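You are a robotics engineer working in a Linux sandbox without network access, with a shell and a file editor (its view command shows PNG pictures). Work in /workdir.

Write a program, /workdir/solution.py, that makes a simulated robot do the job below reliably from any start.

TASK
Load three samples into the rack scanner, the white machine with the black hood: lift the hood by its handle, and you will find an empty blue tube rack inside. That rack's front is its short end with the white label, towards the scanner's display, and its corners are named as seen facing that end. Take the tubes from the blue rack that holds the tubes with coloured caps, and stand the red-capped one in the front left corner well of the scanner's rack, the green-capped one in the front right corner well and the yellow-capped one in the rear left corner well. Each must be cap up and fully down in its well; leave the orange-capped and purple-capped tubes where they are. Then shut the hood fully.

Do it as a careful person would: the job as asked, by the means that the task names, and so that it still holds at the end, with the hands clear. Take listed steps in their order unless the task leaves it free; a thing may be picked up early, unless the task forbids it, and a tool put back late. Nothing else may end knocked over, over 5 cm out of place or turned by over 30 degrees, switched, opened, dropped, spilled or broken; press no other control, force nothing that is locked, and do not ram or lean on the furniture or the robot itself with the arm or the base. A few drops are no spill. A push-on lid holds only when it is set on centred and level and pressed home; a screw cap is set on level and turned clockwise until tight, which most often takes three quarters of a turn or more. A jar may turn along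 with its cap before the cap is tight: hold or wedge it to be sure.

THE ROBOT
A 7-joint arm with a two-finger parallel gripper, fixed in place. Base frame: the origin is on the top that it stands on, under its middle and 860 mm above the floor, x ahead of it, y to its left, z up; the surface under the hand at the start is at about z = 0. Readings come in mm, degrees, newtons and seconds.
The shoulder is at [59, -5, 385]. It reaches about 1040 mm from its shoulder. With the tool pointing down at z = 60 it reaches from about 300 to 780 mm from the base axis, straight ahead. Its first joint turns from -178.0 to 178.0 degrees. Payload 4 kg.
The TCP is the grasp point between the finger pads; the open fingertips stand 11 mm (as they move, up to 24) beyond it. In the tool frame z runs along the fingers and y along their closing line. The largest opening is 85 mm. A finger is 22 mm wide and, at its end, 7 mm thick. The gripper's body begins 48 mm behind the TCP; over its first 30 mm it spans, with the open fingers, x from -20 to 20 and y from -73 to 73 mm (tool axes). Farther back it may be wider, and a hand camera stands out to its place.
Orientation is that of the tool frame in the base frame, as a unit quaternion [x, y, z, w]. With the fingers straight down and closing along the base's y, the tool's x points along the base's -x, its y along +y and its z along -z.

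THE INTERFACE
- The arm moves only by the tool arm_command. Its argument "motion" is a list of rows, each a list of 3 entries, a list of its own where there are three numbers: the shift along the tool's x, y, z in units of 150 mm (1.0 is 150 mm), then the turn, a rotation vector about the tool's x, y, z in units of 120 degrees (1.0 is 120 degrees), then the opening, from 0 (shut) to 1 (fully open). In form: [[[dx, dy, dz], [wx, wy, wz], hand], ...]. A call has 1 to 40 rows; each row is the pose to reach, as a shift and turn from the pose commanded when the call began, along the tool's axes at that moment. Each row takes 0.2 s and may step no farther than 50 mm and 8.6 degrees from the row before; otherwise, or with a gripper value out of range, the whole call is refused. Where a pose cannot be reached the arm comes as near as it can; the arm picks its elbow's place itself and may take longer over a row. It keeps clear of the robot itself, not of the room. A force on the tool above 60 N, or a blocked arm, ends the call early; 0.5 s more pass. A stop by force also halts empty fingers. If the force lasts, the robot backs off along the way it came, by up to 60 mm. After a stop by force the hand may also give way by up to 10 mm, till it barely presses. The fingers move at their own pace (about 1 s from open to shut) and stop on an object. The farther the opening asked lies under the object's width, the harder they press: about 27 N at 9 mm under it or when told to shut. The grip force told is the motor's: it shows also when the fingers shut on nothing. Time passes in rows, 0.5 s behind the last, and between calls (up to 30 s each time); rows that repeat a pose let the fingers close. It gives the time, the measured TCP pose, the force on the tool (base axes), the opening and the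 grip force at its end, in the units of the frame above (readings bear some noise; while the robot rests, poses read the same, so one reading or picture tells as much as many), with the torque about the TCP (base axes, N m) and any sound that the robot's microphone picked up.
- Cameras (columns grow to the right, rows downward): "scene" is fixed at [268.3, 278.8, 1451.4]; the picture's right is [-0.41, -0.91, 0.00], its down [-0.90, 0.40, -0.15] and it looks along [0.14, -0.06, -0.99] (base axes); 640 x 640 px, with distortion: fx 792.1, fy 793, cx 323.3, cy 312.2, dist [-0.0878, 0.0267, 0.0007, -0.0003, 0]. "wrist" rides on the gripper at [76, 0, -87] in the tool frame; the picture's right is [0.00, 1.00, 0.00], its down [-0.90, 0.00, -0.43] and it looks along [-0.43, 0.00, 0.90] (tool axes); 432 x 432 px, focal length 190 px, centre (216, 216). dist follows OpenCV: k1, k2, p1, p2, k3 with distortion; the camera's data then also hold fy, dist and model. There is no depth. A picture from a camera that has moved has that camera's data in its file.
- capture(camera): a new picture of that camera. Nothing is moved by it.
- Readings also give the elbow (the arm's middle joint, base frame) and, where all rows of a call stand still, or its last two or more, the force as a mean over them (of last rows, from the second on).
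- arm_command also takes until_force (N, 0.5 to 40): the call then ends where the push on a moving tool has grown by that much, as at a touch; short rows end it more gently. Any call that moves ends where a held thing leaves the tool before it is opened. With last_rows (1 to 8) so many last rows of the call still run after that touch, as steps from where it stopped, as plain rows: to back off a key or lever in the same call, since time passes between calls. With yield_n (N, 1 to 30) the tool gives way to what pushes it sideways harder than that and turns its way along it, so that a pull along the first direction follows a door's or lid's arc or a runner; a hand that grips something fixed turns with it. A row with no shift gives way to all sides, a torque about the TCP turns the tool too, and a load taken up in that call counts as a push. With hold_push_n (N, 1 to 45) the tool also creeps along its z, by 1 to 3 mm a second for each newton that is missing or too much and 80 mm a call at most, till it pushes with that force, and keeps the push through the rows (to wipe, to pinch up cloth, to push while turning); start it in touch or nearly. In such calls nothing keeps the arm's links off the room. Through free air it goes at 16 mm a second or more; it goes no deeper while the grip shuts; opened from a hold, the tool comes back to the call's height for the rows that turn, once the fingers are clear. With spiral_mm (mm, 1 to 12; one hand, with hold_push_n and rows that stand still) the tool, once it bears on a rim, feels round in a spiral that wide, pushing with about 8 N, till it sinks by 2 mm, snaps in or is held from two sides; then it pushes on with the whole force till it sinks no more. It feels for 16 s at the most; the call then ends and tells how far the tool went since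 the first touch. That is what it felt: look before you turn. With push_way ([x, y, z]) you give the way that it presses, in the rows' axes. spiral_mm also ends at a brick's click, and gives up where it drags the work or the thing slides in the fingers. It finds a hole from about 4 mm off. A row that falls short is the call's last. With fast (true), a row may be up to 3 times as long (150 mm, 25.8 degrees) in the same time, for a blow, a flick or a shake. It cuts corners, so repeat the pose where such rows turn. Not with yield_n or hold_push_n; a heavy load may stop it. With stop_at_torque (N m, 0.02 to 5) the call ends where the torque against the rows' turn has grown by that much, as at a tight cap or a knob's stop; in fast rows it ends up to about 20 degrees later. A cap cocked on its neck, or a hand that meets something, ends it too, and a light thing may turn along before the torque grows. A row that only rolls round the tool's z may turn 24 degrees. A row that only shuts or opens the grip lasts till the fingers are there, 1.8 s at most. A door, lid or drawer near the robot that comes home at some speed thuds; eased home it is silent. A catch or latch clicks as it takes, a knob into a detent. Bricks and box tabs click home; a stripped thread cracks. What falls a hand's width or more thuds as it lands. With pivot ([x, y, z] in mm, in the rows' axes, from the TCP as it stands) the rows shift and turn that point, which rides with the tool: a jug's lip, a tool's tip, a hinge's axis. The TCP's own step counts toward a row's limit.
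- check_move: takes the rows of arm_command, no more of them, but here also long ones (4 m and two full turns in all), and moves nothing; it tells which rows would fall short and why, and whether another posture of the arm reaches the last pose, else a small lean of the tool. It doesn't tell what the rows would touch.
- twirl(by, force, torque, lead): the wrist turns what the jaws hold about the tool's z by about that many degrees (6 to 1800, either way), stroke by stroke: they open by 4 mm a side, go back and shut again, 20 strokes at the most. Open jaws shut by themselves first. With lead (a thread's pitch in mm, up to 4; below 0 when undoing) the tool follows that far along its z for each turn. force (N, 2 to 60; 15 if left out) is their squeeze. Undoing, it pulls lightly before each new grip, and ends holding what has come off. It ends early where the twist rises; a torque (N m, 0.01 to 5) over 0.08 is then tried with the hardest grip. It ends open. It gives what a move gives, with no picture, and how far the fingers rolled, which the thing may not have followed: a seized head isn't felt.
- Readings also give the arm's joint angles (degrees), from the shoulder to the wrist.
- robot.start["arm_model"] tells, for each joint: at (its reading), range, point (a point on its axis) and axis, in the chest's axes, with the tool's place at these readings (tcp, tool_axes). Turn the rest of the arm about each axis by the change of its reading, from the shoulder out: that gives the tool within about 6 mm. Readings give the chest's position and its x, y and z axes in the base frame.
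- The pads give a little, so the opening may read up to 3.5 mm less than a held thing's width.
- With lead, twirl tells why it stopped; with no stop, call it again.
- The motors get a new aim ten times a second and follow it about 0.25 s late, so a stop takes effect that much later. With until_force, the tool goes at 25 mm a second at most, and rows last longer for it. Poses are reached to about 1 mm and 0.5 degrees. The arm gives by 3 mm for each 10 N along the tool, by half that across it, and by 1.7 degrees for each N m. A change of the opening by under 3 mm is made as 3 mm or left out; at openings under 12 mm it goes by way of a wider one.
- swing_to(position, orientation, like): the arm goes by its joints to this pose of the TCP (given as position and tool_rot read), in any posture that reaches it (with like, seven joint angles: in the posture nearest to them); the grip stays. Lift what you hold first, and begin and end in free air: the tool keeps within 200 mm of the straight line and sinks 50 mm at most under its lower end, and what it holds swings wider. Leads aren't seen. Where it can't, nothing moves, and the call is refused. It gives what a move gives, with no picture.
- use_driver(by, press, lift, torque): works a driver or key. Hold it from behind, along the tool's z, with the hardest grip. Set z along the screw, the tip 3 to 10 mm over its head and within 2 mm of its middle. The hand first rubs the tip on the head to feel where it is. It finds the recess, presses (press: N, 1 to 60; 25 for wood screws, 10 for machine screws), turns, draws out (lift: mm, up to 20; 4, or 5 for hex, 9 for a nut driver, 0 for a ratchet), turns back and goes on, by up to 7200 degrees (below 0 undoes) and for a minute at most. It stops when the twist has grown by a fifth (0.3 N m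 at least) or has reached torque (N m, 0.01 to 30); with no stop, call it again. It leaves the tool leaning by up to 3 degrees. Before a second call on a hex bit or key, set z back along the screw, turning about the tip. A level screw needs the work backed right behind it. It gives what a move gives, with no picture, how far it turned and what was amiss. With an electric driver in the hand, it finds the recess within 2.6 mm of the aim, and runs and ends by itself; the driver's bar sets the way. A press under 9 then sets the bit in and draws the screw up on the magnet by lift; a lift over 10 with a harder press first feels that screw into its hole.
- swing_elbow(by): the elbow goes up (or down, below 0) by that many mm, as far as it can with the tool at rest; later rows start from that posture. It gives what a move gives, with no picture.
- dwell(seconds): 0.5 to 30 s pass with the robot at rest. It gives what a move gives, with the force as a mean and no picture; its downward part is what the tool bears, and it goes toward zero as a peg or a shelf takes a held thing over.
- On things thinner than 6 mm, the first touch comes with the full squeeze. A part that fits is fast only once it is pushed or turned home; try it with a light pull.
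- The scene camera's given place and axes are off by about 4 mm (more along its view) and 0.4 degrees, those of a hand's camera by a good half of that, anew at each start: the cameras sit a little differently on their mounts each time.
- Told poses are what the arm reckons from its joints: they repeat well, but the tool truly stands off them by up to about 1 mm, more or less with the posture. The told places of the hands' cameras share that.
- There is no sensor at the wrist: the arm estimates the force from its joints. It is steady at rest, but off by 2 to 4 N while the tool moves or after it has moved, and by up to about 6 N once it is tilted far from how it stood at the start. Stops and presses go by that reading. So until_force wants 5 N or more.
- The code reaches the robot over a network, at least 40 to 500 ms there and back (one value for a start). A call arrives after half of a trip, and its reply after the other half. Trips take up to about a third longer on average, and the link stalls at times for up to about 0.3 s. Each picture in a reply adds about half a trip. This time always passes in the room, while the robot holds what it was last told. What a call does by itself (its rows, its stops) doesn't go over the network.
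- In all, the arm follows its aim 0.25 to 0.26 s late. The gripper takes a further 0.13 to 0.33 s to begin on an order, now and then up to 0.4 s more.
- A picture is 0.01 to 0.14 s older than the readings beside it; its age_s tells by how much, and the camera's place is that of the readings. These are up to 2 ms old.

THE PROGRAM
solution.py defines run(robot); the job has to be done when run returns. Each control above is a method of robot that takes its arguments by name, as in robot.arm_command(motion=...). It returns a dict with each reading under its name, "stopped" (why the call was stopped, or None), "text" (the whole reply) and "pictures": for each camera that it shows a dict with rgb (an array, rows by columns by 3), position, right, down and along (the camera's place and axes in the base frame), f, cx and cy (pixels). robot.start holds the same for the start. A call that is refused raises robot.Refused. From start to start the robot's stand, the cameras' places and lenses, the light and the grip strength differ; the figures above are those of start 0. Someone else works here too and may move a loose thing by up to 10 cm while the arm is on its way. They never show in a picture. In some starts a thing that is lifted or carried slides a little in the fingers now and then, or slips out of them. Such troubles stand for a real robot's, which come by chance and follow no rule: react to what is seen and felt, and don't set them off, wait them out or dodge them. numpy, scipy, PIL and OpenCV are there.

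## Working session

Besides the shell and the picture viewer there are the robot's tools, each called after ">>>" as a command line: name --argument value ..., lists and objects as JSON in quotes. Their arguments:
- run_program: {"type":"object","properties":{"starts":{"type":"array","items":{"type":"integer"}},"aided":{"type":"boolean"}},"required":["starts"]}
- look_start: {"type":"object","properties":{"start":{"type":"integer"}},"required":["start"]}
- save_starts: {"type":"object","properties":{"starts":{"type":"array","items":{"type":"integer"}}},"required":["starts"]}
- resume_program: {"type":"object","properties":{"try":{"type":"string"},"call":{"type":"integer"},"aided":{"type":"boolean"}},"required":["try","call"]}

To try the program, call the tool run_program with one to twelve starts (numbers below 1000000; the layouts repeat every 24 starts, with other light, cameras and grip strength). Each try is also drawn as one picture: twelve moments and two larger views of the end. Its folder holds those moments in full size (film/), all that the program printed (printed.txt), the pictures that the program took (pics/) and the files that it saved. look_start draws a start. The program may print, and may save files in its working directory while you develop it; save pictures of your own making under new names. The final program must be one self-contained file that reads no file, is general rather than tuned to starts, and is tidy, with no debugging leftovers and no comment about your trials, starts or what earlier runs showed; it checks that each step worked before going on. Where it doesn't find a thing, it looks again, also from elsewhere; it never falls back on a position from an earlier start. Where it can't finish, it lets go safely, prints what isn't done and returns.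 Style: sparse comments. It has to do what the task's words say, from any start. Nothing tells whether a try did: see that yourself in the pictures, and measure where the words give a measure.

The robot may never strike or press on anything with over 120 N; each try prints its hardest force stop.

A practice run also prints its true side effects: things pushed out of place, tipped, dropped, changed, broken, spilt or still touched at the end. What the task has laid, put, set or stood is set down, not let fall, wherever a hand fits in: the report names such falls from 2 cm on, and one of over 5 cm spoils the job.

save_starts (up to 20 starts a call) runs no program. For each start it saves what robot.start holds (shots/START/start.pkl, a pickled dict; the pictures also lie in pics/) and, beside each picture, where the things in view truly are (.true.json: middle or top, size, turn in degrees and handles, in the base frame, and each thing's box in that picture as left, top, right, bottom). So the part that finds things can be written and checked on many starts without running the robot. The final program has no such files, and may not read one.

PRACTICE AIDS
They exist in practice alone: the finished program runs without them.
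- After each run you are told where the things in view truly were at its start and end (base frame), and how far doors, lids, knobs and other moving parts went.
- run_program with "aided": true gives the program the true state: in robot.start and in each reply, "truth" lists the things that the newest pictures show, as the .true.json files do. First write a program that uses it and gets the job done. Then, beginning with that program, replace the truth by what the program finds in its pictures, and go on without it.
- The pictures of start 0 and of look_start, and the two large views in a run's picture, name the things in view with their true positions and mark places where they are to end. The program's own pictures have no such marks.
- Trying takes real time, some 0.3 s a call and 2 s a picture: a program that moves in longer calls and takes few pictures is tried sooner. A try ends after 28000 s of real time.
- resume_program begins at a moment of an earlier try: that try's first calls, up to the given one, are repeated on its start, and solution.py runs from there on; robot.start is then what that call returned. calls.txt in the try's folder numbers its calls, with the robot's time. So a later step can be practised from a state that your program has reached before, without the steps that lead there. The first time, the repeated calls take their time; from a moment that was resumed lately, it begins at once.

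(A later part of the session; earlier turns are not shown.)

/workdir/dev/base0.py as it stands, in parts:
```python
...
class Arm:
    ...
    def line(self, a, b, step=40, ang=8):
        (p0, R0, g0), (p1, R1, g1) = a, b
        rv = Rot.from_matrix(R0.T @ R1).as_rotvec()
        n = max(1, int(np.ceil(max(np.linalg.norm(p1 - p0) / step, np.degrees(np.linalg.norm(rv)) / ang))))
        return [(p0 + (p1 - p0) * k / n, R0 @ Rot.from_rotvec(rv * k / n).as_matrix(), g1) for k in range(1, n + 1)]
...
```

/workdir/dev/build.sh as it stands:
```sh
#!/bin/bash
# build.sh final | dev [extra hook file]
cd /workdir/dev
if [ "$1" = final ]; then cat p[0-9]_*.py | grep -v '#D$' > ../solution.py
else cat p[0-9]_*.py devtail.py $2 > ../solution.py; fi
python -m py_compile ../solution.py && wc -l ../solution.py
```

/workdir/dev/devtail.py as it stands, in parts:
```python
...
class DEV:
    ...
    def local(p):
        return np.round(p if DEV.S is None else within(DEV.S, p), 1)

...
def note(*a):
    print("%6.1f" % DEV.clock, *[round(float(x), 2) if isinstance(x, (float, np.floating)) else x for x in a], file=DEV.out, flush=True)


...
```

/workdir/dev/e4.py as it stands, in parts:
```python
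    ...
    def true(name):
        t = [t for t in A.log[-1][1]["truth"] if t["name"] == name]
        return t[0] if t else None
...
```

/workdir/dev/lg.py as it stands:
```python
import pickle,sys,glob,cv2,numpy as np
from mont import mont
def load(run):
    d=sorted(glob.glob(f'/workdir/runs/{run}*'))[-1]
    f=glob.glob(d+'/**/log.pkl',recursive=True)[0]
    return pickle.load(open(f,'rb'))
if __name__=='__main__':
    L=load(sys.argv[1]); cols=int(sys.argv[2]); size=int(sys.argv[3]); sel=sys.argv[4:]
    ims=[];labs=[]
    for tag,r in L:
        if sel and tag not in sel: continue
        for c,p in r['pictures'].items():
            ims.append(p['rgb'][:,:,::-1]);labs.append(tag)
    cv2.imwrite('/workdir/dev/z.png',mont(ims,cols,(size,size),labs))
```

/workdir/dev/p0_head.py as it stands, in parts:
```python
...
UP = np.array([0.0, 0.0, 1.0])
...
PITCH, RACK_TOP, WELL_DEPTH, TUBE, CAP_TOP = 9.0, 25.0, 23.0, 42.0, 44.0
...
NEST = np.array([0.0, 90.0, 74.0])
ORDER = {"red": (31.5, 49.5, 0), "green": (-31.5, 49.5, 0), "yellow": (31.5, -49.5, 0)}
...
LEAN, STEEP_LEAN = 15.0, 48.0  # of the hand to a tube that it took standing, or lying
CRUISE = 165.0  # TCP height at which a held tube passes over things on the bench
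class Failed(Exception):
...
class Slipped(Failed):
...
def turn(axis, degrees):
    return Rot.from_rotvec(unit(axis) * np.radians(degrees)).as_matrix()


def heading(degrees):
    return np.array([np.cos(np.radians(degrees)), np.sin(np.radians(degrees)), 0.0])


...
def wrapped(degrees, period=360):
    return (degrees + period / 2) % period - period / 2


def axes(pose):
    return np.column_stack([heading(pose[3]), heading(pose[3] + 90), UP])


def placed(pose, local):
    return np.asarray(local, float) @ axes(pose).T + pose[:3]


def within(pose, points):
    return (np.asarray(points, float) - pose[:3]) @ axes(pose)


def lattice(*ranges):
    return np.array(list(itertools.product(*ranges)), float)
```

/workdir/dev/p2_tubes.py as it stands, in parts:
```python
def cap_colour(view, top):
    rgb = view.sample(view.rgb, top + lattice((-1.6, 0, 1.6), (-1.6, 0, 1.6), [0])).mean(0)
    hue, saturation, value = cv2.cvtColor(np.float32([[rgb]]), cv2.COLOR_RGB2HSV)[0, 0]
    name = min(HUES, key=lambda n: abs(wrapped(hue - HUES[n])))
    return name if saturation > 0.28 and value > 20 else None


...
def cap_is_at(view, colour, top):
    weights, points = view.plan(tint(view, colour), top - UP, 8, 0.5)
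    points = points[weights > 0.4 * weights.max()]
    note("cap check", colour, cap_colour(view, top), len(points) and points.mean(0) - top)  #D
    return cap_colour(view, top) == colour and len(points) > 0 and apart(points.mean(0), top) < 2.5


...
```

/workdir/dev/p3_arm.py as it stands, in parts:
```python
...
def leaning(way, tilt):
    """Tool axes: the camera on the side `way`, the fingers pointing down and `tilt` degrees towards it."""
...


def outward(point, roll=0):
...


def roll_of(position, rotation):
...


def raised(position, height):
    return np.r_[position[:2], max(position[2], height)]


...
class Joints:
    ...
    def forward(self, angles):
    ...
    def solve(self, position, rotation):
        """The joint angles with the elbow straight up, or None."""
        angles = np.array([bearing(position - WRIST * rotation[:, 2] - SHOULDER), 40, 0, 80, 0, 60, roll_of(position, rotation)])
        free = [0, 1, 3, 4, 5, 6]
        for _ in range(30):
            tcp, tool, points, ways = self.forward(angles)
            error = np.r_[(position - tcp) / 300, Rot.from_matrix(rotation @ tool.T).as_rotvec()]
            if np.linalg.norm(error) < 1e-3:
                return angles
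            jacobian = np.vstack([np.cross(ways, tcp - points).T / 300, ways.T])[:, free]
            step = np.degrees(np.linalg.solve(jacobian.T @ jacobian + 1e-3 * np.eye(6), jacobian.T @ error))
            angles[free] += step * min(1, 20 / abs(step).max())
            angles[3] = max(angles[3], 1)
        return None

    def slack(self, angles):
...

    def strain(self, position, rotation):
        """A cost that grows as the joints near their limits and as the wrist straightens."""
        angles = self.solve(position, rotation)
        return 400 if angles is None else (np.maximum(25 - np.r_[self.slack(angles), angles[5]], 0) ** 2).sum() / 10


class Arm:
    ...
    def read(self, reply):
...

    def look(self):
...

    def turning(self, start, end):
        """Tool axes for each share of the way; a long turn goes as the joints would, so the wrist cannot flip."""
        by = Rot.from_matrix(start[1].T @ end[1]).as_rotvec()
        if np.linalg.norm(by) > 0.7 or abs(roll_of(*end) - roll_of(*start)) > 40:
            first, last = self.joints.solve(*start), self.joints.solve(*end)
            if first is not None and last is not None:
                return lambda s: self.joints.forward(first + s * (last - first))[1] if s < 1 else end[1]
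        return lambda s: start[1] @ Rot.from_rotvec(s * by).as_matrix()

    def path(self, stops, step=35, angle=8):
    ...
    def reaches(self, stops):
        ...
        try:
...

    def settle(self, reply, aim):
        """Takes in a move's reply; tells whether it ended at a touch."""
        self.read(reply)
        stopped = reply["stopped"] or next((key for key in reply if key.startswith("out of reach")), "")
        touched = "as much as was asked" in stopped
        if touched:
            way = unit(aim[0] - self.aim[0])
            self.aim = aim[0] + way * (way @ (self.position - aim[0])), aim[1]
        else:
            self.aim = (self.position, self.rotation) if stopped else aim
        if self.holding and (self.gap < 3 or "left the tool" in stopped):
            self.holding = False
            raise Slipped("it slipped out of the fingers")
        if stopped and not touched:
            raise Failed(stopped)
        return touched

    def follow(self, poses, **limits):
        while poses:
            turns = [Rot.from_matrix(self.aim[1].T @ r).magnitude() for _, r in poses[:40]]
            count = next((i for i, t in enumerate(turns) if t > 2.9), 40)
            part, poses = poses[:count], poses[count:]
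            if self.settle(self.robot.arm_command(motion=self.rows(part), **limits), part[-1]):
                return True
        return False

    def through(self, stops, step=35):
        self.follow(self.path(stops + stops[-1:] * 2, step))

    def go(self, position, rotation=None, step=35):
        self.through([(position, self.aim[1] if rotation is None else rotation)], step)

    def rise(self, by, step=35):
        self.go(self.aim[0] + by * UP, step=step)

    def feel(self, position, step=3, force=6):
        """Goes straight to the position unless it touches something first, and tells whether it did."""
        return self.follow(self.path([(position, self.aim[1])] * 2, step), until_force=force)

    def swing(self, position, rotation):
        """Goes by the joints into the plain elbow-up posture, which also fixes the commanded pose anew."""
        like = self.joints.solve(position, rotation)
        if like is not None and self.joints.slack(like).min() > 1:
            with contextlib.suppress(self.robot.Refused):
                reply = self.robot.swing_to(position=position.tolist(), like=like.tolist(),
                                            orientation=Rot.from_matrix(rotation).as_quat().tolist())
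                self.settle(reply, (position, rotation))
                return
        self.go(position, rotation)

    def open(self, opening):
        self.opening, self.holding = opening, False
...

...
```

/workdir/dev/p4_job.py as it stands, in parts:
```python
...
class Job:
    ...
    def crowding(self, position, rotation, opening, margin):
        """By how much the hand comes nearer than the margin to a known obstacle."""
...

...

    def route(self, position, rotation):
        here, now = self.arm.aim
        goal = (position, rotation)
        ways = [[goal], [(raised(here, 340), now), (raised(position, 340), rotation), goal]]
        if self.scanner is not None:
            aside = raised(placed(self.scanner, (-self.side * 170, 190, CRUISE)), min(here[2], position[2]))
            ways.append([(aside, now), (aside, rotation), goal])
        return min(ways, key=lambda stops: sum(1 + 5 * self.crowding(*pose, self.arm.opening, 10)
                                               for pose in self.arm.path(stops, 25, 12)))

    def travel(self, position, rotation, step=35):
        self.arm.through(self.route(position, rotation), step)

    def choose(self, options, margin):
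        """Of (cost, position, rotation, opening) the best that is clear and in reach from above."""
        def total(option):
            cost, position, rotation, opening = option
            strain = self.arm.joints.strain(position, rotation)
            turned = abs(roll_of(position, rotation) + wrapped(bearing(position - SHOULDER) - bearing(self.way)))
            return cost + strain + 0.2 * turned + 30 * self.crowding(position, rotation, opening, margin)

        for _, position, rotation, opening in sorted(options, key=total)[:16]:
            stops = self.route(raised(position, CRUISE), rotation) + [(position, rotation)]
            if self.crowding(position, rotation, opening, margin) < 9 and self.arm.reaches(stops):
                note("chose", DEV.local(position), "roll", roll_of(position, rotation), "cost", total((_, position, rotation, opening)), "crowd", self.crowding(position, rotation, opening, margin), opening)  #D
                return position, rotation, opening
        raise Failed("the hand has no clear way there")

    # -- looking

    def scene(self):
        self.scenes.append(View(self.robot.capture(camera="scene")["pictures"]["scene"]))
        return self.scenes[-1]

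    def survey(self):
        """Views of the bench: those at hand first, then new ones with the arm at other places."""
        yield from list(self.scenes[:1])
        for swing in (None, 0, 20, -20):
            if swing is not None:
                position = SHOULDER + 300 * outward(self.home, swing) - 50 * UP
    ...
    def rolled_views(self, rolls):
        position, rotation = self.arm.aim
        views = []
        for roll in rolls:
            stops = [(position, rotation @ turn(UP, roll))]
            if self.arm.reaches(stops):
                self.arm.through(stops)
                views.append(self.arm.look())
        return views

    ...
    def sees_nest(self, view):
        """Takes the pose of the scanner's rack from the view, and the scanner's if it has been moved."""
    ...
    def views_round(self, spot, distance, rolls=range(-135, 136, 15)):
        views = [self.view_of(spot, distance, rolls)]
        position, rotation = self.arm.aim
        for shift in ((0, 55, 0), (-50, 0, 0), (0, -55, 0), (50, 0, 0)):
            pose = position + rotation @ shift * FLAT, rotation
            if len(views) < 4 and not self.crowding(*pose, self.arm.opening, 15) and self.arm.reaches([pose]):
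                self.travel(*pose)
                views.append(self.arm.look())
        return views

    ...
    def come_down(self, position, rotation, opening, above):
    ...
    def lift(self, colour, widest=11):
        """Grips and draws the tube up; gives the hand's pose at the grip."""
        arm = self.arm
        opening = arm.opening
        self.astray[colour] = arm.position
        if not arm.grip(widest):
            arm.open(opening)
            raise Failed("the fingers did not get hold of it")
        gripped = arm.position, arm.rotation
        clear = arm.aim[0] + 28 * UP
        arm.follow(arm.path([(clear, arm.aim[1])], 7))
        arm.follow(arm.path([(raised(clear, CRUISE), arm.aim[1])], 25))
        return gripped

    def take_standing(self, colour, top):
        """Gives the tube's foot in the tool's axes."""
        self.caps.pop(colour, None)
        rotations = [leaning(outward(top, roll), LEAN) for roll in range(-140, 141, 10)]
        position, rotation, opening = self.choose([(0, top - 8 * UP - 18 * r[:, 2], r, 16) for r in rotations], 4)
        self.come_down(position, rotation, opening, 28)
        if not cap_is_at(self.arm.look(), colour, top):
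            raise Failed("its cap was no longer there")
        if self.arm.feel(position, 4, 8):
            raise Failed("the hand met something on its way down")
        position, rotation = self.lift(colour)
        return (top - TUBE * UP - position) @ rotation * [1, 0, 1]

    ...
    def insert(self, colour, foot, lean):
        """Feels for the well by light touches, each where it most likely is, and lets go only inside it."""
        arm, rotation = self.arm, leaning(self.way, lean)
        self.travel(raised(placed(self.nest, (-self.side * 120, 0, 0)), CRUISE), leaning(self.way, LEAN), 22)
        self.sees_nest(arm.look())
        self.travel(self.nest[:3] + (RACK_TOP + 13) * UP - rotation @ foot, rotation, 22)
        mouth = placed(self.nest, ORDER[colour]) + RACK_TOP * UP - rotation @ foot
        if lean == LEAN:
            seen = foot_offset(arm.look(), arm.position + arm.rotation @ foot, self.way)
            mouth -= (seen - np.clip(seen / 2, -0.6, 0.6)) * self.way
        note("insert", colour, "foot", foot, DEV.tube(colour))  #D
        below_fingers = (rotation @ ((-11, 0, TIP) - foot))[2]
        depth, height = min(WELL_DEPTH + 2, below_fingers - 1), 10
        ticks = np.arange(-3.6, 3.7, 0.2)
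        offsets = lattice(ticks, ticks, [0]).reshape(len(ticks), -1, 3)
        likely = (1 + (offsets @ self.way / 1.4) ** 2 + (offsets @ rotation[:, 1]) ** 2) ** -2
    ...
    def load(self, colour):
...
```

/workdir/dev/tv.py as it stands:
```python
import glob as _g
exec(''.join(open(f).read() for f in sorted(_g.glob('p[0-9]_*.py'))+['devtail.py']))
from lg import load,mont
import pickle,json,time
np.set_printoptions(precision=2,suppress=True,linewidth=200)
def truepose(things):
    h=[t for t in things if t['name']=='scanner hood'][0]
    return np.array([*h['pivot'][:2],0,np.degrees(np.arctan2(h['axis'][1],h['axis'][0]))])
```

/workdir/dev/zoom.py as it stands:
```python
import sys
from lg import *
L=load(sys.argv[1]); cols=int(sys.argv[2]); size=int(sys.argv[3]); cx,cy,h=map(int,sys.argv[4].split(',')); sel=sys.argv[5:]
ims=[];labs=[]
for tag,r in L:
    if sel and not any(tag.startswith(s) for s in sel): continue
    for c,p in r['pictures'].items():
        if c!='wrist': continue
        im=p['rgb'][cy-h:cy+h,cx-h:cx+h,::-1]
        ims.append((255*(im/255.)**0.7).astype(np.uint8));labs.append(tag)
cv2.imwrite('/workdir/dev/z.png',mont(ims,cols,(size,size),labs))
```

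>>> run_program --starts '[4,8,9,10,11,13]'

```text
start 4: the program ran to its end; ended at 247 s after 126 calls; force stops 0; side effects: none; picture: runs/013_start4/film.png
truly, at the start (base frame, mm): scanner hood middle [122.0, 750.0, 113.0], turned to -0.0 degrees (shut 0.0, open 100.0); empty rack well h1 top [71.0, 718.0, 76.0], turned -90.0 degrees; tube cap middle [251.0, 351.0, 42.0], turned -90.0 degrees; tube cap middle [251.0, 315.0, 42.0], turned -90.0 degrees; tube cap middle [251.0, 288.0, 42.0], turned -90.0 degrees; tube reader middle [100.0, 540.0, 31.0], turned -90.0 degrees
truly, at the end (base frame, mm): scanner hood middle [122.0, 750.0, 113.0], turned to -0.0 degrees (shut 0.0, open 100.0); rack scanner middle [120.0, 750.0, 43.0], turned -90.0 degrees; tube reader middle [100.0, 540.0, 31.0], turned -90.0 degrees; rack scanner cord middle [334.0, 730.0, 9.0]; tube reader cord middle [296.0, 549.0, 7.0]; rack scanner plug middle [428.0, 730.0, 72.0], turned -90.0 degrees; window sponge middle [300.0, 440.0, 16.0]
truly, parts that move: scanner hood turns from 0 (shut) to 100 (open) degrees: -0 at the start, -0 to 100 on the way, -0 at the end; scan key slides from 0 (shut) to 2 (open) mm: -0 at the start, -0 to -0 on the way, -0 at the end; clear key slides from 0 (shut) to 2 (open) mm: -0 at the start, -0 to -0 on the way, -0 at the end
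green tube: stopped in row 5: the arm was blocked (upper arm on something outside); the commanded pose is now the measured one

start 8: the program ran to its end; ended at 309 s after 153 calls; force stops 0; side effects: none; picture: runs/013_start8/film.png
truly, at the start (base frame, mm): scanner hood middle [616.0, 374.0, 113.0], turned to -0.0 degrees (shut 0.0, open 100.0); red capped tube middle [426.0, 1.0, 21.0], turned -135.0 degrees; yellow capped tube middle [400.0, -25.0, 21.0], turned -135.0 degrees; green capped tube middle [381.0, -44.0, 21.0], turned -135.0 degrees; sample rack middle [748.0, -121.0, 366.0], turned -135.0 degrees; stored tube middle [778.0, -22.0, 233.0], turned 90.0 degrees; stored tube middle [784.0, -16.0, 233.0], turned -45.0 degrees; stored tube middle [790.0, -9.0, 233.0], turned -180.0 degrees; stored tube middle [797.0, -3.0, 233.0], turned 45.0 degrees; stored tube middle [803.0, 4.0, 233.0], turned -90.0 degrees; stored tube middle [816.0, 16.0, 233.0], turned 0.0 degrees; stored tube middle [822.0, 23.0, 233.0], turned -135.0 degrees; stored tube middle [650.0, -150.0, 233.0], turned -135.0 degrees; stored tube middle [644.0, -156.0, 233.0], turned 0.0 degrees; stored tube middle [637.0, -162.0, 233.0], turned 135.0 degrees; stored tube middle [631.0, -169.0, 233.0], turned -90.0 degrees
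truly, at the end (base frame, mm): scanner hood middle [616.0, 374.0, 113.0], turned to -0.0 degrees (shut 0.0, open 100.0); rack scanner middle [615.0, 375.0, 43.0], turned -135.0 degrees; tube reader middle [453.0, 241.0, 31.0], turned -135.0 degrees; rack scanner cord middle [752.0, 209.0, 9.0]; tube reader cord middle [598.0, 108.0, 7.0]; rack scanner plug middle [819.0, 143.0, 72.0], turned -135.0 degrees; window sponge middle [523.0, 28.0, 16.0]
truly, parts that move: scanner hood turns from 0 (shut) to 100 (open) degrees: -0 at the start, -0 to 100 on the way, -0 at the end; scan key slides from 0 (shut) to 2 (open) mm: -0 at the start, -0 to -0 on the way, -0 at the end; clear key slides from 0 (shut) to 2 (open) mm: -0 at the start, -0 to -0 on the way, -0 at the end
green tube: its cap was no longer there
green tube: its cap was no longer there
green tube: its cap was no longer there

start 9: the program ran to its end; ended at 226 s after 113 calls; force stops 0; side effects: none; picture: runs/013_start9/film.png
truly, at the start (base frame, mm): scanner hood middle [581.0, 338.0, 113.0], turned to -0.0 degrees (shut 0.0, open 100.0); red capped tube middle [390.0, -35.0, 21.0], turned -135.0 degrees; yellow capped tube middle [365.0, -60.0, 21.0], turned -135.0 degrees; green capped tube middle [346.0, -79.0, 21.0], turned -135.0 degrees; empty rack well h1 top [522.0, 352.0, 76.0], turned -135.0 degrees; stored tube middle [688.0, -175.0, 376.0], turned -45.0 degrees; stored tube middle [694.0, -182.0, 376.0], turned 0.0 degrees; sample rack middle [713.0, -156.0, 366.0], turned -135.0 degrees; stored tube middle [700.0, -188.0, 376.0], turned 45.0 degrees; stored tube middle [608.0, -191.0, 233.0], turned 0.0 degrees; stored tube middle [602.0,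 -198.0, 233.0], turned 135.0 degrees; stored tube middle [596.0, -204.0, 233.0], turned -90.0 degrees; stored tube middle [589.0, -210.0, 233.0], turned 45.0 degrees; stored tube middle [583.0, -217.0, 233.0], turned -180.0 degrees; stored tube middle [707.0, -195.0, 376.0], turned 90.0 degrees; stored tube middle [608.0, -204.0, 233.0], turned -180.0 degrees
truly, at the end (base frame, mm): scanner hood middle [581.0, 338.0, 113.0], turned to -0.0 degrees (shut 0.0, open 100.0); rack scanner middle [580.0, 339.0, 43.0], turned -135.0 degrees; tube reader middle [417.0, 205.0, 31.0], turned -135.0 degrees; rack scanner cord middle [717.0, 174.0, 9.0]; tube reader cord middle [562.0, 73.0, 7.0]; rack scanner plug middle [784.0, 108.0, 72.0], turned -135.0 degrees; window sponge middle [488.0, -7.0, 16.0]
truly, parts that move: scanner hood turns from 0 (shut) to 100 (open) degrees: -0 at the start, -0 to 100 on the way, -0 at the end; scan key slides from 0 (shut) to 2 (open) mm: -0 at the start, -0 to -0 on the way, -0 at the end; clear key slides from 0 (shut) to 2 (open) mm: -0 at the start, -0 to -0 on the way, -0 at the end

start 10: the program ran to its end; ended at 232 s after 113 calls; force stops 0; side effects: none; picture: runs/013_start10/film.png
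truly, at the start (base frame, mm): scanner hood middle [121.0, 750.0, 113.0], turned to -0.0 degrees (shut 0.0, open 100.0); empty rack well a12 top [170.0, 781.0, 76.0], turned -90.0 degrees; green capped tube middle [250.0, 289.0, 21.0], turned -90.0 degrees; empty rack well h1 top [71.0, 718.0, 76.0], turned -90.0 degrees; stored tube middle [516.0, 377.0, 233.0], turned -45.0 degrees; stored tube middle [516.0, 386.0, 233.0], turned 180.0 degrees; stored tube middle [516.0, 368.0, 233.0], turned 90.0 degrees; stored tube middle [516.0, 395.0, 233.0], turned 45.0 degrees; stored tube middle [516.0, 359.0, 233.0], turned -135.0 degrees; stored tube middle [516.0, 404.0, 233.0], turned -90.0 degrees; stored tube middle [516.0, 350.0, 233.0], turned 0.0 degrees; stored tube middle [525.0, 341.0, 233.0], turned -180.0 degrees; sample rack middle [565.0, 494.0, 366.0], turned -90.0 degrees; sample tube middle [516.0, 284.0, 233.0], turned -90.0 degrees; sample tube middle [516.0, 275.0, 233.0], turned -90.0 degrees; sample rack middle [565.0, 253.0, 366.0], turned -90.0 degrees
truly, at the end (base frame, mm): scanner hood middle [121.0, 750.0, 113.0], turned to -0.0 degrees (shut 0.0, open 100.0); rack scanner middle [120.0, 750.0, 43.0], turned -90.0 degrees; tube reader middle [100.0, 540.0, 31.0], turned -90.0 degrees; rack scanner cord middle [334.0, 730.0, 9.0]; tube reader cord middle [296.0, 549.0, 7.0]; rack scanner plug middle [428.0, 730.0, 72.0], turned -90.0 degrees; window sponge middle [300.0, 440.0, 16.0]
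truly, parts that move: scanner hood turns from 0 (shut) to 100 (open) degrees: -0 at the start, -0 to 100 on the way, -0 at the end; scan key slides from 0 (shut) to 2 (open) mm: -0 at the start, -0 to -0 on the way, -0 at the end; clear key slides from 0 (shut) to 2 (open) mm: -0 at the start, -0 to -0 on the way, -0 at the end

start 11: the program ran to its end; ended at 234 s after 117 calls; force stops 0; side effects: none; picture: runs/013_start11/film.png
truly, at the start (base frame, mm): scanner hood middle [616.0, 374.0, 113.0], turned to -0.0 degrees (shut 0.0, open 100.0); empty rack well h1 top [558.0, 387.0, 76.0], turned -135.0 degrees; stored tube middle [547.0, -254.0, 376.0], turned -90.0 degrees; stored tube middle [540.0, -260.0, 376.0], turned 45.0 degrees; stored tube middle [534.0, -267.0, 376.0], turned -180.0 degrees; stored tube middle [527.0, -273.0, 376.0], turned -45.0 degrees; stock rack middle [578.0, -293.0, 494.0], turned -135.0 degrees; stored tube middle [528.0, -286.0, 376.0], turned 135.0 degrees; stock rack middle [579.0, -292.0, 553.0], turned -135.0 degrees; stock rack middle [664.0, -206.0, 494.0], turned -135.0 degrees; stock rack middle [664.0, -206.0, 553.0], turned -135.0 degrees; stock rack middle [577.0, -293.0, 612.0], turned -135.0 degrees; stock rack middle [664.0, -205.0, 612.0], turned -135.0 degrees; sample rack middle [578.0, -292.0, 366.0], turned -135.0 degrees; stored tube middle [691.0, -108.0, 376.0], turned 90.0 degrees; stored tube middle [697.0, -102.0, 376.0], turned -45.0 degrees
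truly, at the end (base frame, mm): scanner hood middle [616.0, 374.0, 113.0], turned to -0.0 degrees (shut 0.0, open 100.0); rack scanner middle [615.0, 375.0, 43.0], turned -135.0 degrees; tube reader middle [453.0, 240.0, 31.0], turned -135.0 degrees; rack scanner cord middle [752.0, 209.0, 9.0]; tube reader cord middle [598.0, 108.0, 7.0]; rack scanner plug middle [819.0, 143.0, 72.0], turned -135.0 degrees; window sponge middle [523.0, 28.0, 16.0]
truly, parts that move: scanner hood turns from 0 (shut) to 100 (open) degrees: -0 at the start, -0 to 100 on the way, -0 at the end; scan key slides from 0 (shut) to 2 (open) mm: -0 at the start, -0 to -0 on the way, -0 at the end; clear key slides from 0 (shut) to 2 (open) mm: -0 at the start, -0 to -0 on the way, -0 at the end

start 13: the program ran to its end; ended at 222 s after 114 calls; force stops 0; side effects: none; picture: runs/013_start13/film.png
truly, at the start (base frame, mm): scanner hood middle [616.0, 374.0, 113.0], turned to -0.0 degrees (shut 0.0, open 100.0); yellow capped tube middle [400.0, -25.0, 21.0], turned -135.0 degrees; green capped tube middle [381.0, -44.0, 21.0], turned -135.0 degrees
truly, at the end (base frame, mm): scanner hood middle [616.0, 374.0, 113.0], turned to -0.0 degrees (shut 0.0, open 100.0); rack scanner middle [615.0, 375.0, 43.0], turned -135.0 degrees; tube reader middle [453.0, 241.0, 31.0], turned -135.0 degrees; rack scanner cord middle [752.0, 210.0, 9.0]; tube reader cord middle [598.0, 108.0, 7.0]; window sponge middle [523.0, 28.0, 16.0]
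truly, parts that move: scanner hood turns from 0 (shut) to 100 (open) degrees: -0 at the start, -0 to 100 on the way, -0 at the end; scan key slides from 0 (shut) to 2 (open) mm: -0 at the start, -0 to -0 on the way, -0 at the end; clear key slides from 0 (shut) to 2 (open) mm: -0 at the start, -0 to -0 on the way, -0 at the end
```

```bash
cd /workdir; grep -B12 -A12 "blocked" runs/013_start4/out.txt | cut -c1-170 | head -40; grep "cap check green" runs/013_start8/out.txt; grep -h "poke\|foot edge" runs/013_start*/out.txt | paste - - | cut -c1-150; grep -h "wall\|scanner (" runs/013_start*/out.txt | paste - -; grep -h "pic" runs/013_start8/out.txt | sed -n 17,19p
```

```text
 119.7     .arm 57 14 [-398.6  -13.4  165. ] F [0.5, 1.2, -1.1] g 15.5 [118, 50, 65, 118, -44, 44, -52]  
 124.0     .swi 58 0 [-397.7  -13.2  165.1] F [-0.4, -0.3, -0.2] g 15.5 [78, 34, 1, 116, 25, 35, -119]  
 125.4     .arm 59 4 [-398.   -13.2  110. ] F [0.7, 1.1, -1.3] g 15.5 [80, 41, 5, 118, 27, 26, -123]  
 125.4     .pic 15 wrist
 125.4 source True (array([-428.7,  -91. ,   -0. ]), 0.1)
 125.4 {'purple': array([-31.5,   4.5]), 'green': array([-31.5,  49.5]), 'yellow': array([-4.5, 49.5]), 'orange': array([31.5,  4.5])}
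 125.4 chose [-461.4  -46.1   53.4] roll 110.71 cost 65.32 crowd 1.43 16
 131.2     .arm 62 21 [-451.   -41.1  110.3] F [0.3, 1.4, -1.1] g 15.5 [14, 58, -57, 115, 53, 48, 36]  
 133.1     .arm 63 6 [-461.4  -46.4  110.2] F [-0.1, 1.9, 0.2] g 15.5 [5, 64, -65, 118, 60, 50, 64]  
 134.3     .arm 64 3 [-462.6  -52.8   84.9] F [-0.1, -0.1, 0.2] g 15.5 [6, 66, -61, 118, 64, 46, 62]  
 134.3     .pic 16 wrist
 134.3 cap check green green [ 0.5  0.4 -1. ]
 136.7     .arm 66 9 [-463.3  -61.1   80.6] F [-0.1, 0.0, -0.2] g 15.5 [7, 64, -58, 118, 63, 43, 64] stopped in row 5: the arm was blocked (upper arm on something outside
 136.7 TROUBLE stopped in row 5: the arm was blocked (upper arm on something outside); the commanded pose is now the measured one [-463.3  -61.1   80.6]
 138.7     .arm 67 7 [-463.7  -61.1  165.2] F [-0.4, 0.0, -1.2] g 15.5 [2, 56, -68, 116, 50, 53, 70]  
 138.7 chose [-505.5 -124.8  110. ] roll 71.32 cost 74.93 crowd 0 16
 141.6     .arm 69 9 [-504.9 -124.5  165.1] F [0.5, 0.0, 1.1] g 15.5 [-10, 46, -57, 123, 46, 32, 37]  
 146.4     .swi 70 0 [-505.2 -124.5  164.8] F [-0.9, -0.1, 0.3] g 15.5 [30, 30, 1, 124, -34, 28, 115]  
 147.8     .arm 71 4 [-505.7 -124.4  110. ] F [0.2, -0.3, -1.0] g 15.5 [24, 39, -6, 125, -39, 18, 122]  
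 147.8     .pic 17 wrist
 147.8 source True (array([-428.7,  -91.6,   -0.3]), 0.1)
 147.8 {'purple': array([-31.5,   4.5]), 'green': array([-31.5,  49.5]), 'yellow': array([-4.5, 49.5]), 'orange': array([31.5,  4.5])}
 147.8 chose [-461.3  -46.7   53.1] roll 110.71 cost 65.28 crowd 1.43 16
 151.7     .arm 74 9 [-461.5  -46.6  110.1] F [1.1, -0.5, -0.8] g 15.5 [38, 41, -8, 119, -16, 29, 136]  
 152.9     .arm 75 3 [-461.6  -46.4   80.8] F [-0.2, 0.9, -0.3] g 15.5 [38, 46, -9, 119, -15, 24, 137]  
 152.9     .pic 18 wrist
 125.9 cap check green None [-6.1  1.2 -1. ]
 144.0 cap check green None [-1.3 -0.9 -1. ]
 167.3 cap check green None [-1.8 -0.9 -1. ]
 190.7 cap check green None [-2.2 -0.7 -1. ]
 213.9 cap check green green [-1.5 -0.7 -1. ]
 241.0 cap check green green [-0.2  0.  -1. ]
 281.1 cap check green green [ 0.   0.1 -1. ]
 109.7 foot edge 2.4 32.75	 116.3   poke [0. 0.] [-0.2 -0.3] sunk 22.33 of 24.74
 153.7 foot edge 2.9 22.32	 160.3   poke [0. 0.] [ 0.5 -0. ] sunk 23.37 of 24.33
 192.6 foot edge 2.9 22.25	 199.2   poke [0. 0.] [ 0.1 -0.2] sunk 23.39 of 24.94
 111.3 foot edge 3.1 11.54	 115.8   poke [0. 0.] [ 0.6 -0.2] sunk 0.99 of 24.44
 121.5   poke [-0.4  0. ] [ 0.1 -0. ] sunk 22.79 of 24.44	 158.3 foot edge 0.9 13.05
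 164.7   poke [0. 0.] [-0.2 -0.5] sunk 23.75 of 24.53	 196.2 foot edge 4.1 14.98
 202.6   poke [0. 0.] [0.3 0.5] sunk 23.0 of 24.75	 104.1 foot edge 3.6 26.74
 110.5   poke [0. 0.] [0.5 0.1] sunk 23.2 of 24.53	 147.1 foot edge 2.6 31.73
 153.6   poke [0. 0.] [-0.  -0.4] sunk 23.37 of 25.0	 184.3 foot edge 4.2 33.52
 190.8   poke [0. 0.] [0.5 0.2] sunk 23.48 of 24.71	 105.0 foot edge 3.3 23.93
 111.2   poke [0. 0.] [ 0.3 -0.2] sunk 23.54 of 24.6	 167.2 foot edge 3.5 22.59
 173.5   poke [0. 0.] [ 0.3 -0.4] sunk 23.09 of 24.63	 210.0 foot edge 2.8 23.95
 216.2   poke [0. 0.] [ 0.3 -0.8] sunk 23.13 of 24.54	 114.2 foot edge 2.3 15.67
 121.0   poke [0. 0.] [-0.4 -0. ] sunk 23.06 of 24.51	 229.7 foot edge 1.4 20.15
 236.5   poke [0. 0.] [0.3 0. ] sunk 22.94 of 24.58	 269.4 foot edge 2.1 15.4
 276.1   poke [0. 0.] [ 0.3 -0. ] sunk 23.23 of 24.4	 112.9 foot edge 2.1 23.07
 119.2   poke [0. 0.] [-0.1 -0.1] sunk 23.13 of 24.31	 151.0 foot edge 1.8 21.86
 157.4   poke [0. 0.] [ 0.3 -0. ] sunk 23.34 of 24.42	 188.8 foot edge 2.2 18.83
 195.2   poke [0. 0.] [ 0.1 -0.4] sunk 23.53 of 25.0	
  25.6 scanner (array([209.7, 748.4,   0. ]), 89.7)	  70.5 wall -243.13
  31.2 scanner (array([680.9, 310.8,   0. ]), 45.5)	  74.6 wall -218.68
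  23.9 scanner (array([681.4, 311. ,  -0. ]), 45.5)	  67.3 wall -230.59
  28.0 scanner (array([210.9, 749.2,  -0. ]), 89.7)	  69.7 wall -233.36
  31.1 scanner (array([675.8, 310. ,   0. ]), 44.4)	  76.3 wall -241.02
  31.6 scanner (array([643. , 274.4,   0. ]), 44.7)	  75.7 wall -232.72
 144.0     .pic 16 wrist
 157.2     .pic 17 wrist
 167.3     .pic 18 wrist
```

View /workdir/runs/013_start4/film.png

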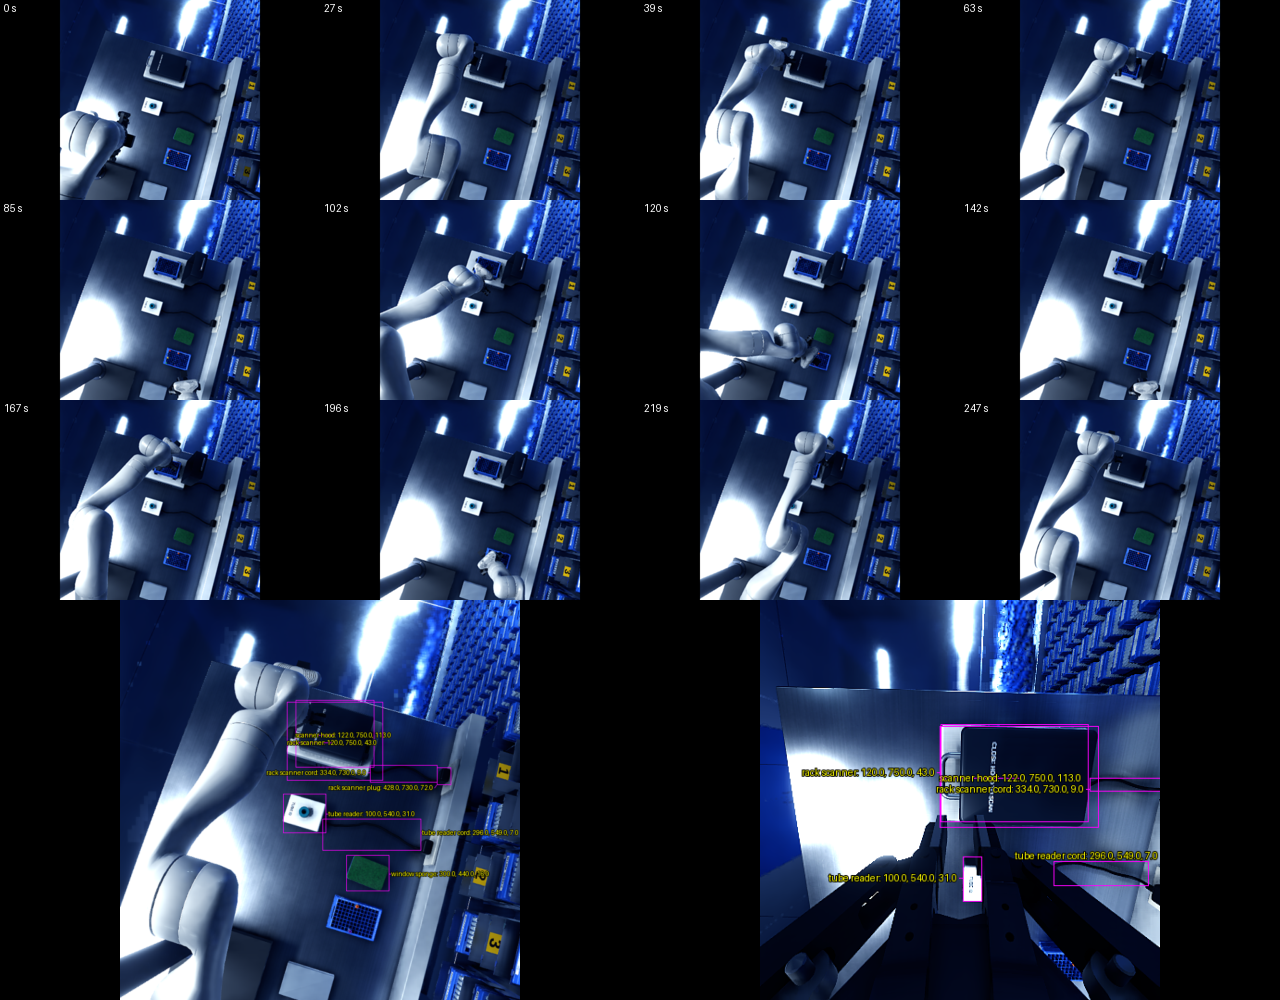

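```bash
cd /workdir/dev; python zoom.py 013_start8 5 300 216,230,60 11 16 18 20 22; cat > t12.py <<'E'
from tv import *
for i in (0,1,2,4):
    s=pickle.load(open(f'../shots/{i}/start.pkl','rb'))
    S=truepose(json.load(open(f'../shots/{i}/pics/000_scene.true.json'))['things'])
    J=Joints(s); way=axes(S)@heading(-25)
    print(i)
    for w in (way,outward(placed(S,NEST))):
      for p in ((-120,90,165),(12,148,125),(-50,148,125),(12,50,125)):
        print('  steep',p,J.solve(placed(S,p),leaning(w,48)).round())
    b=J.solve(placed(S,(-120,90,165)),leaning(way,15))
    for roll in (-130,-110,-80,80,110,130):
        p=placed(S,(-430,-42,165)); a=J.solve(p,leaning(outward(p,roll),15)); lo=J.solve(p-112*UP,leaning(outward(p,roll),15))
        P=np.array([within(S,J.forward(a+s*(b-a))[0]) for s in np.linspace(0,1,11)])
        print('  roll',roll,lo.round(),'mid',P[5].round(),'z',P[:,2].min().round(),P[:,2].max().round())
E
python t12.py
```

```text
0
  steep (-120, 90, 165) [ 39.  44.   0. 138. -18. -50.  -1.]
  steep (12, 148, 125) [  49.   53.    0.  113.  143.   36. -169.]
  steep (-50, 148, 125) [  49.   52.    0.  125.  149.   45. -177.]
  steep (12, 50, 125) [ 35.  53.   0. 112. -20. -34.   7.]
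  steep (-120, 90, 165) [ 27.  44.   0. 139.   6. -52.   0.]
  steep (12, 148, 125) [ 41.  53.   0. 116. -10. -37.   3.]
  steep (-50, 148, 125) [ 41.  52.   0. 128.  -7. -47.   0.]
  steep (12, 50, 125) [ 28.  53.   0. 113.   8. -34.  -3.]
  roll -130 [  -1.   49.    0.  121.   26.   23. -163.] mid [-269.  -11.  156.] z 156.0 165.0
  roll -110 [   2.   48.    0.  125.   43.   19. -163.] mid [-268.   -6.  157.] z 157.0 165.0
  roll -80 [   4.   48.    0.  133.   88.   15. -182.] mid [-270.   -5.  159.] z 159.0 165.0
  roll 80 [-26.  48.   0. 132. -85.  15. 181.] mid [-293.  -25.  156.] z 156.0 165.0
  roll 110 [-23.  48.   0. 125. -41.  19. 163.] mid [-292.  -30.  155.] z 155.0 165.0
  roll 130 [-20.  49.   0. 121. -24.  24. 164.] mid [-288.  -30.  154.] z 154.0 165.0
1
  steep (-120, 90, 165) [  -4.   45.    0.  123.  154.   37. -173.]
  steep (12, 148, 125) [   4.   57.    0.   96.  128.   27. -151.]
  steep (-50, 148, 125) [   5.   54.    0.  109.  139.   34. -165.]
  steep (12, 50, 125) [  -7.   57.    0.   96.  145.   23. -159.]
  steep (-120, 90, 165) [-14.  45.   0. 125.   5. -38.  -1.]
  steep (12, 148, 125) [ -3.  56.   0. 100. -11. -25.   6.]
  steep (-50, 148, 125) [ -4.  53.   0. 113.  -8. -34.   3.]
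  steep (12, 50, 125) [-15.  57.   0.  97.  10. -22.  -6.]
  roll -130 [ -36.   51.    0.  112.   20.   30. -157.] mid [-269.   -5.  156.] z 156.0 165.0
  roll -110 [ -33.   50.    0.  116.   32.   25. -151.] mid [-269.   -2.  157.] z 157.0 165.0
  roll -80 [ -31.   48.    0.  124.   62.   17. -153.] mid [-270.   -2.  160.] z 160.0 165.0
  roll 80 [-57.  49.   0. 124. -60.  17. 153.] mid [-286.  -20.  156.] z 156.0 165.0
  roll 110 [-55.  50.   0. 116. -31.  25. 151.] mid [-287.  -24.  155.] z 155.0 165.0
  roll 130 [-53.  51.   0. 112. -20.  30. 157.] mid [-284.  -24.  154.] z 154.0 165.0
2
  steep (-120, 90, 165) [  40.   45.    0.  129.  158.   42. -177.]
  steep (12, 148, 125) [  48.   55.    0.  103.  136.   30. -160.]
  steep (-50, 148, 125) [  49.   53.    0.  115.  144.   38. -171.]
  steep (12, 50, 125) [  36.   56.    0.  102.  153.   27. -167.]
  steep (-120, 90, 165) [ 29.  44.   0. 130.   5. -43.  -1.]
  steep (12, 148, 125) [ 41.  54.   0. 107. -11. -29.   5.]
  steep (-50, 148, 125) [ 41.  52.   0. 119.  -8. -39.   2.]
  steep (12, 50, 125) [ 29.  55.   0. 103.   9. -27.  -4.]
  roll -130 [   5.   50.    0.  116.   22.   28. -159.] mid [-269.   -7.  156.] z 156.0 165.0
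  roll -110 [   8.   49.    0.  120.   35.   23. -154.] mid [-269.   -3.  157.] z 157.0 165.0
  roll -80 [   9.   48.    0.  127.   71.   16. -162.] mid [-270.   -3.  159.] z 159.0 165.0
  roll 80 [-17.  48.   0. 127. -68.  16. 162.] mid [-289.  -22.  156.] z 156.0 165.0
  roll 110 [-15.  49.   0. 119. -34.  23. 155.] mid [-289.  -26.  155.] z 155.0 165.0
  roll 130 [-13.  50.   0. 115. -21.  28. 159.] mid [-286.  -26.  154.] z 154.0 165.0
4
  steep (-120, 90, 165) [  95.   48.    0.  111.  135.   31. -160.]
  steep (12, 148, 125) [ 100.   62.    0.   81.  101.   25. -127.]
  steep (-50, 148, 125) [ 101.   57.    0.   95.  117.   29. -146.]
  steep (12, 50, 125) [  90.   61.    0.   83.  116.   20. -135.]
  steep (-120, 90, 165) [ 84.  47.   0. 115.   2. -30.  -1.]
  steep (12, 148, 125) [ 92.  60.   0.  88. -17. -16.  12.]
  steep (-50, 148, 125) [ 92.  56.   0. 101. -11. -25.   6.]
  steep (12, 50, 125) [ 81.  60.   0.  86.  12. -15.  -9.]
  roll -130 [  67.   51.    0.  110.   19.   32. -155.] mid [-267.   -1.  157.] z 157.0 165.0
  roll -110 [  70.   50.    0.  114.   30.   26. -149.] mid [-267.    2.  158.] z 158.0 165.0
  roll -80 [  71.   49.    0.  122.   57.   18. -148.] mid [-266.   -0.  160.] z 160.0 165.0
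  roll 80 [ 46.  49.   0. 122. -57.  18. 148.] mid [-280.  -17.  156.] z 156.0 165.0
  roll 110 [ 48.  50.   0. 114. -30.  27. 149.] mid [-281.  -22.  154.] z 154.0 165.0
  roll 130 [ 51.  51.   0. 110. -19.  32. 156.] mid [-279.  -22.  154.] z 154.0 165.0
```

View /workdir/dev/z.png

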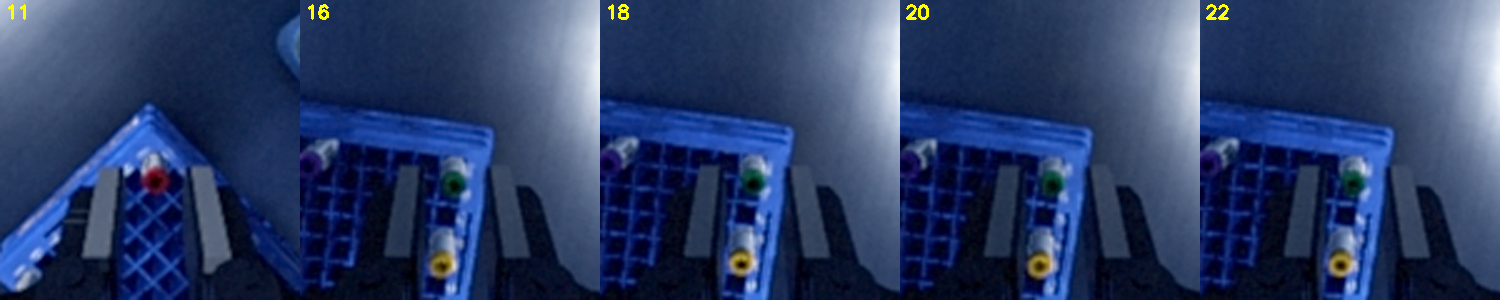

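```bash
cd /workdir/dev
python - <<'E'
s=open('p3_arm.py').read()
a=s.index('    def turning(self'); b=s.index('    def settle(self')
s=s[:a]+'''    def line(self, start, end, step):
        """Poses straight from one to the other."""
        by = Rot.from_matrix(start[1].T @ end[1]).as_rotvec()
        count = int(max(np.linalg.norm(end[0] - start[0]) / step, np.degrees(np.linalg.norm(by)) / 8)) + 1
        return [(start[0] + s * (end[0] - start[0]), start[1] @ Rot.from_rotvec(s * by).as_matrix())
                for s in np.linspace(0, 1, count + 1)[1:]]

    def arc(self, start, end):
        """Poses on the way that the joints take from one to the other."""
        first, last = self.joints.solve(*start), self.joints.solve(*end)
        if first is None or last is None:
            return self.line(start, end, 25)
        steps = np.linspace(first, last, int(abs(last - first).sum() / 8) + 2)[1:-1]
        stops = [start] + [self.joints.forward(angles)[:2] for angles in steps] + [end]
        return [pose for a, b in zip(stops, stops[1:]) for pose in self.line(a, b, 35)]

    def way_through(self, stops):
        return [pose for a, b in zip([self.aim] + stops, stops)
                for pose in (self.arc(a, b) if long_roll(a, b) else self.line(a, b, 25))]

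'''+s[b:]
s=s.replace('''def raised(''','''def long_roll(start, end):
    """Made by rows, such a roll would swing the elbow out sideways."""
    return abs(roll_of(*end) - roll_of(*start)) > 35


def raised(''')
a=s.index('    def follow(self'); b=s.index('    def rise(self')
s=s[:a]+'''    def follow(self, poses, **limits):
        for first in range(0, len(poses), 40):
            (p0, r0), part = self.aim, poses[first:first + 40]
            rows = [[((p - p0) @ r0 / 150).tolist(), (Rot.from_matrix(r0.T @ r).as_rotvec(degrees=True) / 120).tolist(),
                     float(self.opening / 85)] for p, r in part]
            if self.settle(self.robot.arm_command(motion=rows, **limits), part[-1]):
                return True
        return False

    def go(self, position, rotation=None, step=35):
        end = position, self.aim[1] if rotation is None else rotation
        self.follow(self.line(self.aim, end, step) + [end] * 2)

    def through(self, stops, step=35):
        for stop in stops:
            if long_roll(self.aim, stop):
                self.swing(*stop)
            else:
                self.go(*stop, step)

'''+s[b:]
s=s.replace("self.follow(self.path([(position, self.aim[1])] * 2, step), until_force=force)","self.follow(self.line(self.aim, end, step) + [end], until_force=force)")
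s=s.replace('''and tells whether it did."""
''','''and tells whether it did."""
        end = position, self.aim[1]
''')
s=s.replace('''                return
        self.go(position, rotation)
''','''                return
        self.follow(self.arc(self.aim, (position, rotation)))
''')
s=s.replace("        if like is not None and self.joints.slack(like).min() > 1:","        if like is not None:")
s=s.replace('''                return angles
''','''                if abs(wrapped(angles[4])) > 90:
                    angles[4:] = angles[4] + 180, -angles[5], angles[6] + 180
                return wrapped(angles) if self.slack(wrapped(angles)).min() > 2 else None
''')
s=s.replace("return 400 if angles is None else (np.maximum(25 - np.r_[self.slack(angles), angles[5]], 0)","return np.inf if angles is None else (np.maximum(25 - np.r_[self.slack(angles), abs(angles[5])], 0)")
s=s.replace("The joint angles with the elbow straight up, or None.","The joint angles with the elbow straight up and the wrist not flipped, or None.")
open('p3_arm.py','w').write(s)

s=open('p4_job.py').read()
a=s.index('    def route(self'); b=s.index('    # -- looking')
s=s[:a]+'''    def travel(self, position, rotation, step=35):
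        """Goes straight, over the top or round by the scanner's front, whichever is shortest and clear."""
        here, now = self.arm.aim
        goal, lowest = (position, rotation), min(here[2], position[2], CRUISE) - 15
        routes = [[goal]] + [[(raised(here, z), now), (raised(position, z), rotation), goal] for z in (220, 340)]
        if self.scanner is not None:
            aside = placed(self.scanner, (-self.side * 170, 190, 220))
            routes.append([(aside, now), (aside, rotation), goal])
        self.arm.through(min(routes, key=lambda stops: sum(
            1 + max(lowest - p[2], 0) + 5 * self.crowding(p, r, self.arm.opening, 10)
            for p, r in self.arm.way_through(stops))), step)

    def choose(self, options, margin):
        """Of (cost, position, rotation, opening) the best that is clear and in reach from above."""
        def total(option):
            cost, position, rotation, opening = option
            if self.crowding(position, rotation, opening, -4):
                return np.inf
            strain = max(self.arm.joints.strain(p, rotation) for p in (position, raised(position, CRUISE)))
            rolled = abs(roll_of(position, rotation) - roll_of(*self.arm.aim))
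            return cost + strain + 0.2 * rolled + 30 * self.crowding(position, rotation, opening, margin)

        best = min(options, key=total)
        note("chose", DEV.local(best[1]), "roll", roll_of(*best[1:3]), "cost", best[0], total(best), "crowd", self.crowding(*best[1:], margin), best[3])  #D
        if total(best) == np.inf:
            raise Failed("the hand has no clear way there")
        return best[1:]

'''+s[b:]
s=s.replace('''            stops = [(position, rotation @ turn(UP, roll))]
            if self.arm.reaches(stops):
                self.arm.through(stops)
''','''            pose = position, rotation @ turn(UP, roll)
            if self.arm.joints.strain(*pose) < 100:
                self.arm.through([pose])
''')
s=s.replace("and self.arm.reaches([pose]):","and self.arm.joints.strain(*pose) < 100:")
s=s.replace('''        arm.follow(arm.path([(clear, arm.aim[1])], 7))
        arm.follow(arm.path([(raised(clear, CRUISE), arm.aim[1])], 25))
''','''        arm.follow(arm.line(arm.aim, clear, 7) + arm.line(clear, (raised(clear[0], CRUISE), clear[1]), 25))
''').replace("        clear = arm.aim[0] + 28 * UP\n","        clear = arm.aim[0] + 28 * UP, arm.aim[1]\n")
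s=s.replace('''        self.sees_nest(arm.look())
        self.travel(self.nest''','''        self.sees_nest(arm.look())
        if lean != LEAN:
            arm.swing(arm.aim[0] + 40 * self.way, rotation)
        self.travel(self.nest''')
s=s.replace("self.come_down(position, rotation, opening, 28)","self.come_down(position, rotation, opening, 36)")
open('p4_job.py','w').write(s)

s=open('p2_tubes.py').read()
s=s.replace("lattice((-1.6, 0, 1.6), (-1.6, 0, 1.6), [0])","lattice((-1.9, 0, 1.9), (-1.9, 0, 1.9), [0])").replace("value > 20","value > 8").replace("top) < 2.5","top) < 3.2")
open('p2_tubes.py','w').write(s)
E
cat > drops.py <<'E'


def hooks(robot):
    rng = np.random.default_rng(int(abs(robot.start["position"][0]) * 10) + SEED)
    pending = {c: rng.choice(KINDS) for c in DROP}
    insert = Job.insert

    def dropping(self, colour, foot, lean):
        if colour not in pending:
            return insert(self, colour, foot, lean)
        kind, arm, R = pending.pop(colour), self.arm, leaning(self.way, LEAN)
        goal = raised(placed(self.nest, (-self.side * 120, 0, 0)), CRUISE), R
        if kind == "source":
            arm.rise(-rng.uniform(20, 80))
        elif kind == "carry":
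            arc = arm.arc(arm.aim, goal)
            arm.swing(*arc[rng.integers(len(arc))])
        elif kind == "sponge":
            arm.go(placed(self.scanner, (-310, -90, 110)))
        else:
            self.travel(*goal)
            a = self.nest[:3] + (RACK_TOP + 13) * UP - R @ foot
            b = placed(self.nest, ORDER[colour]) + (RACK_TOP + 10) * UP - R @ foot
            s = rng.uniform(0.2, 1)
            arm.go(goal[0] + s * (a - goal[0]) if kind == "edge" else a + s * (b - a))
        note("DROP", colour, kind, DEV.local(arm.position))
        arm.open(20)
        raise Slipped("dropped on purpose")
    Job.insert = dropping
E
(cat drops.py; echo 'SEED, DROP, KINDS = 0, list(ORDER), ["source","carry","carry","edge","nest"]') > h.py; ./build.sh dev h.py
```

```text
1216 ../solution.py
```

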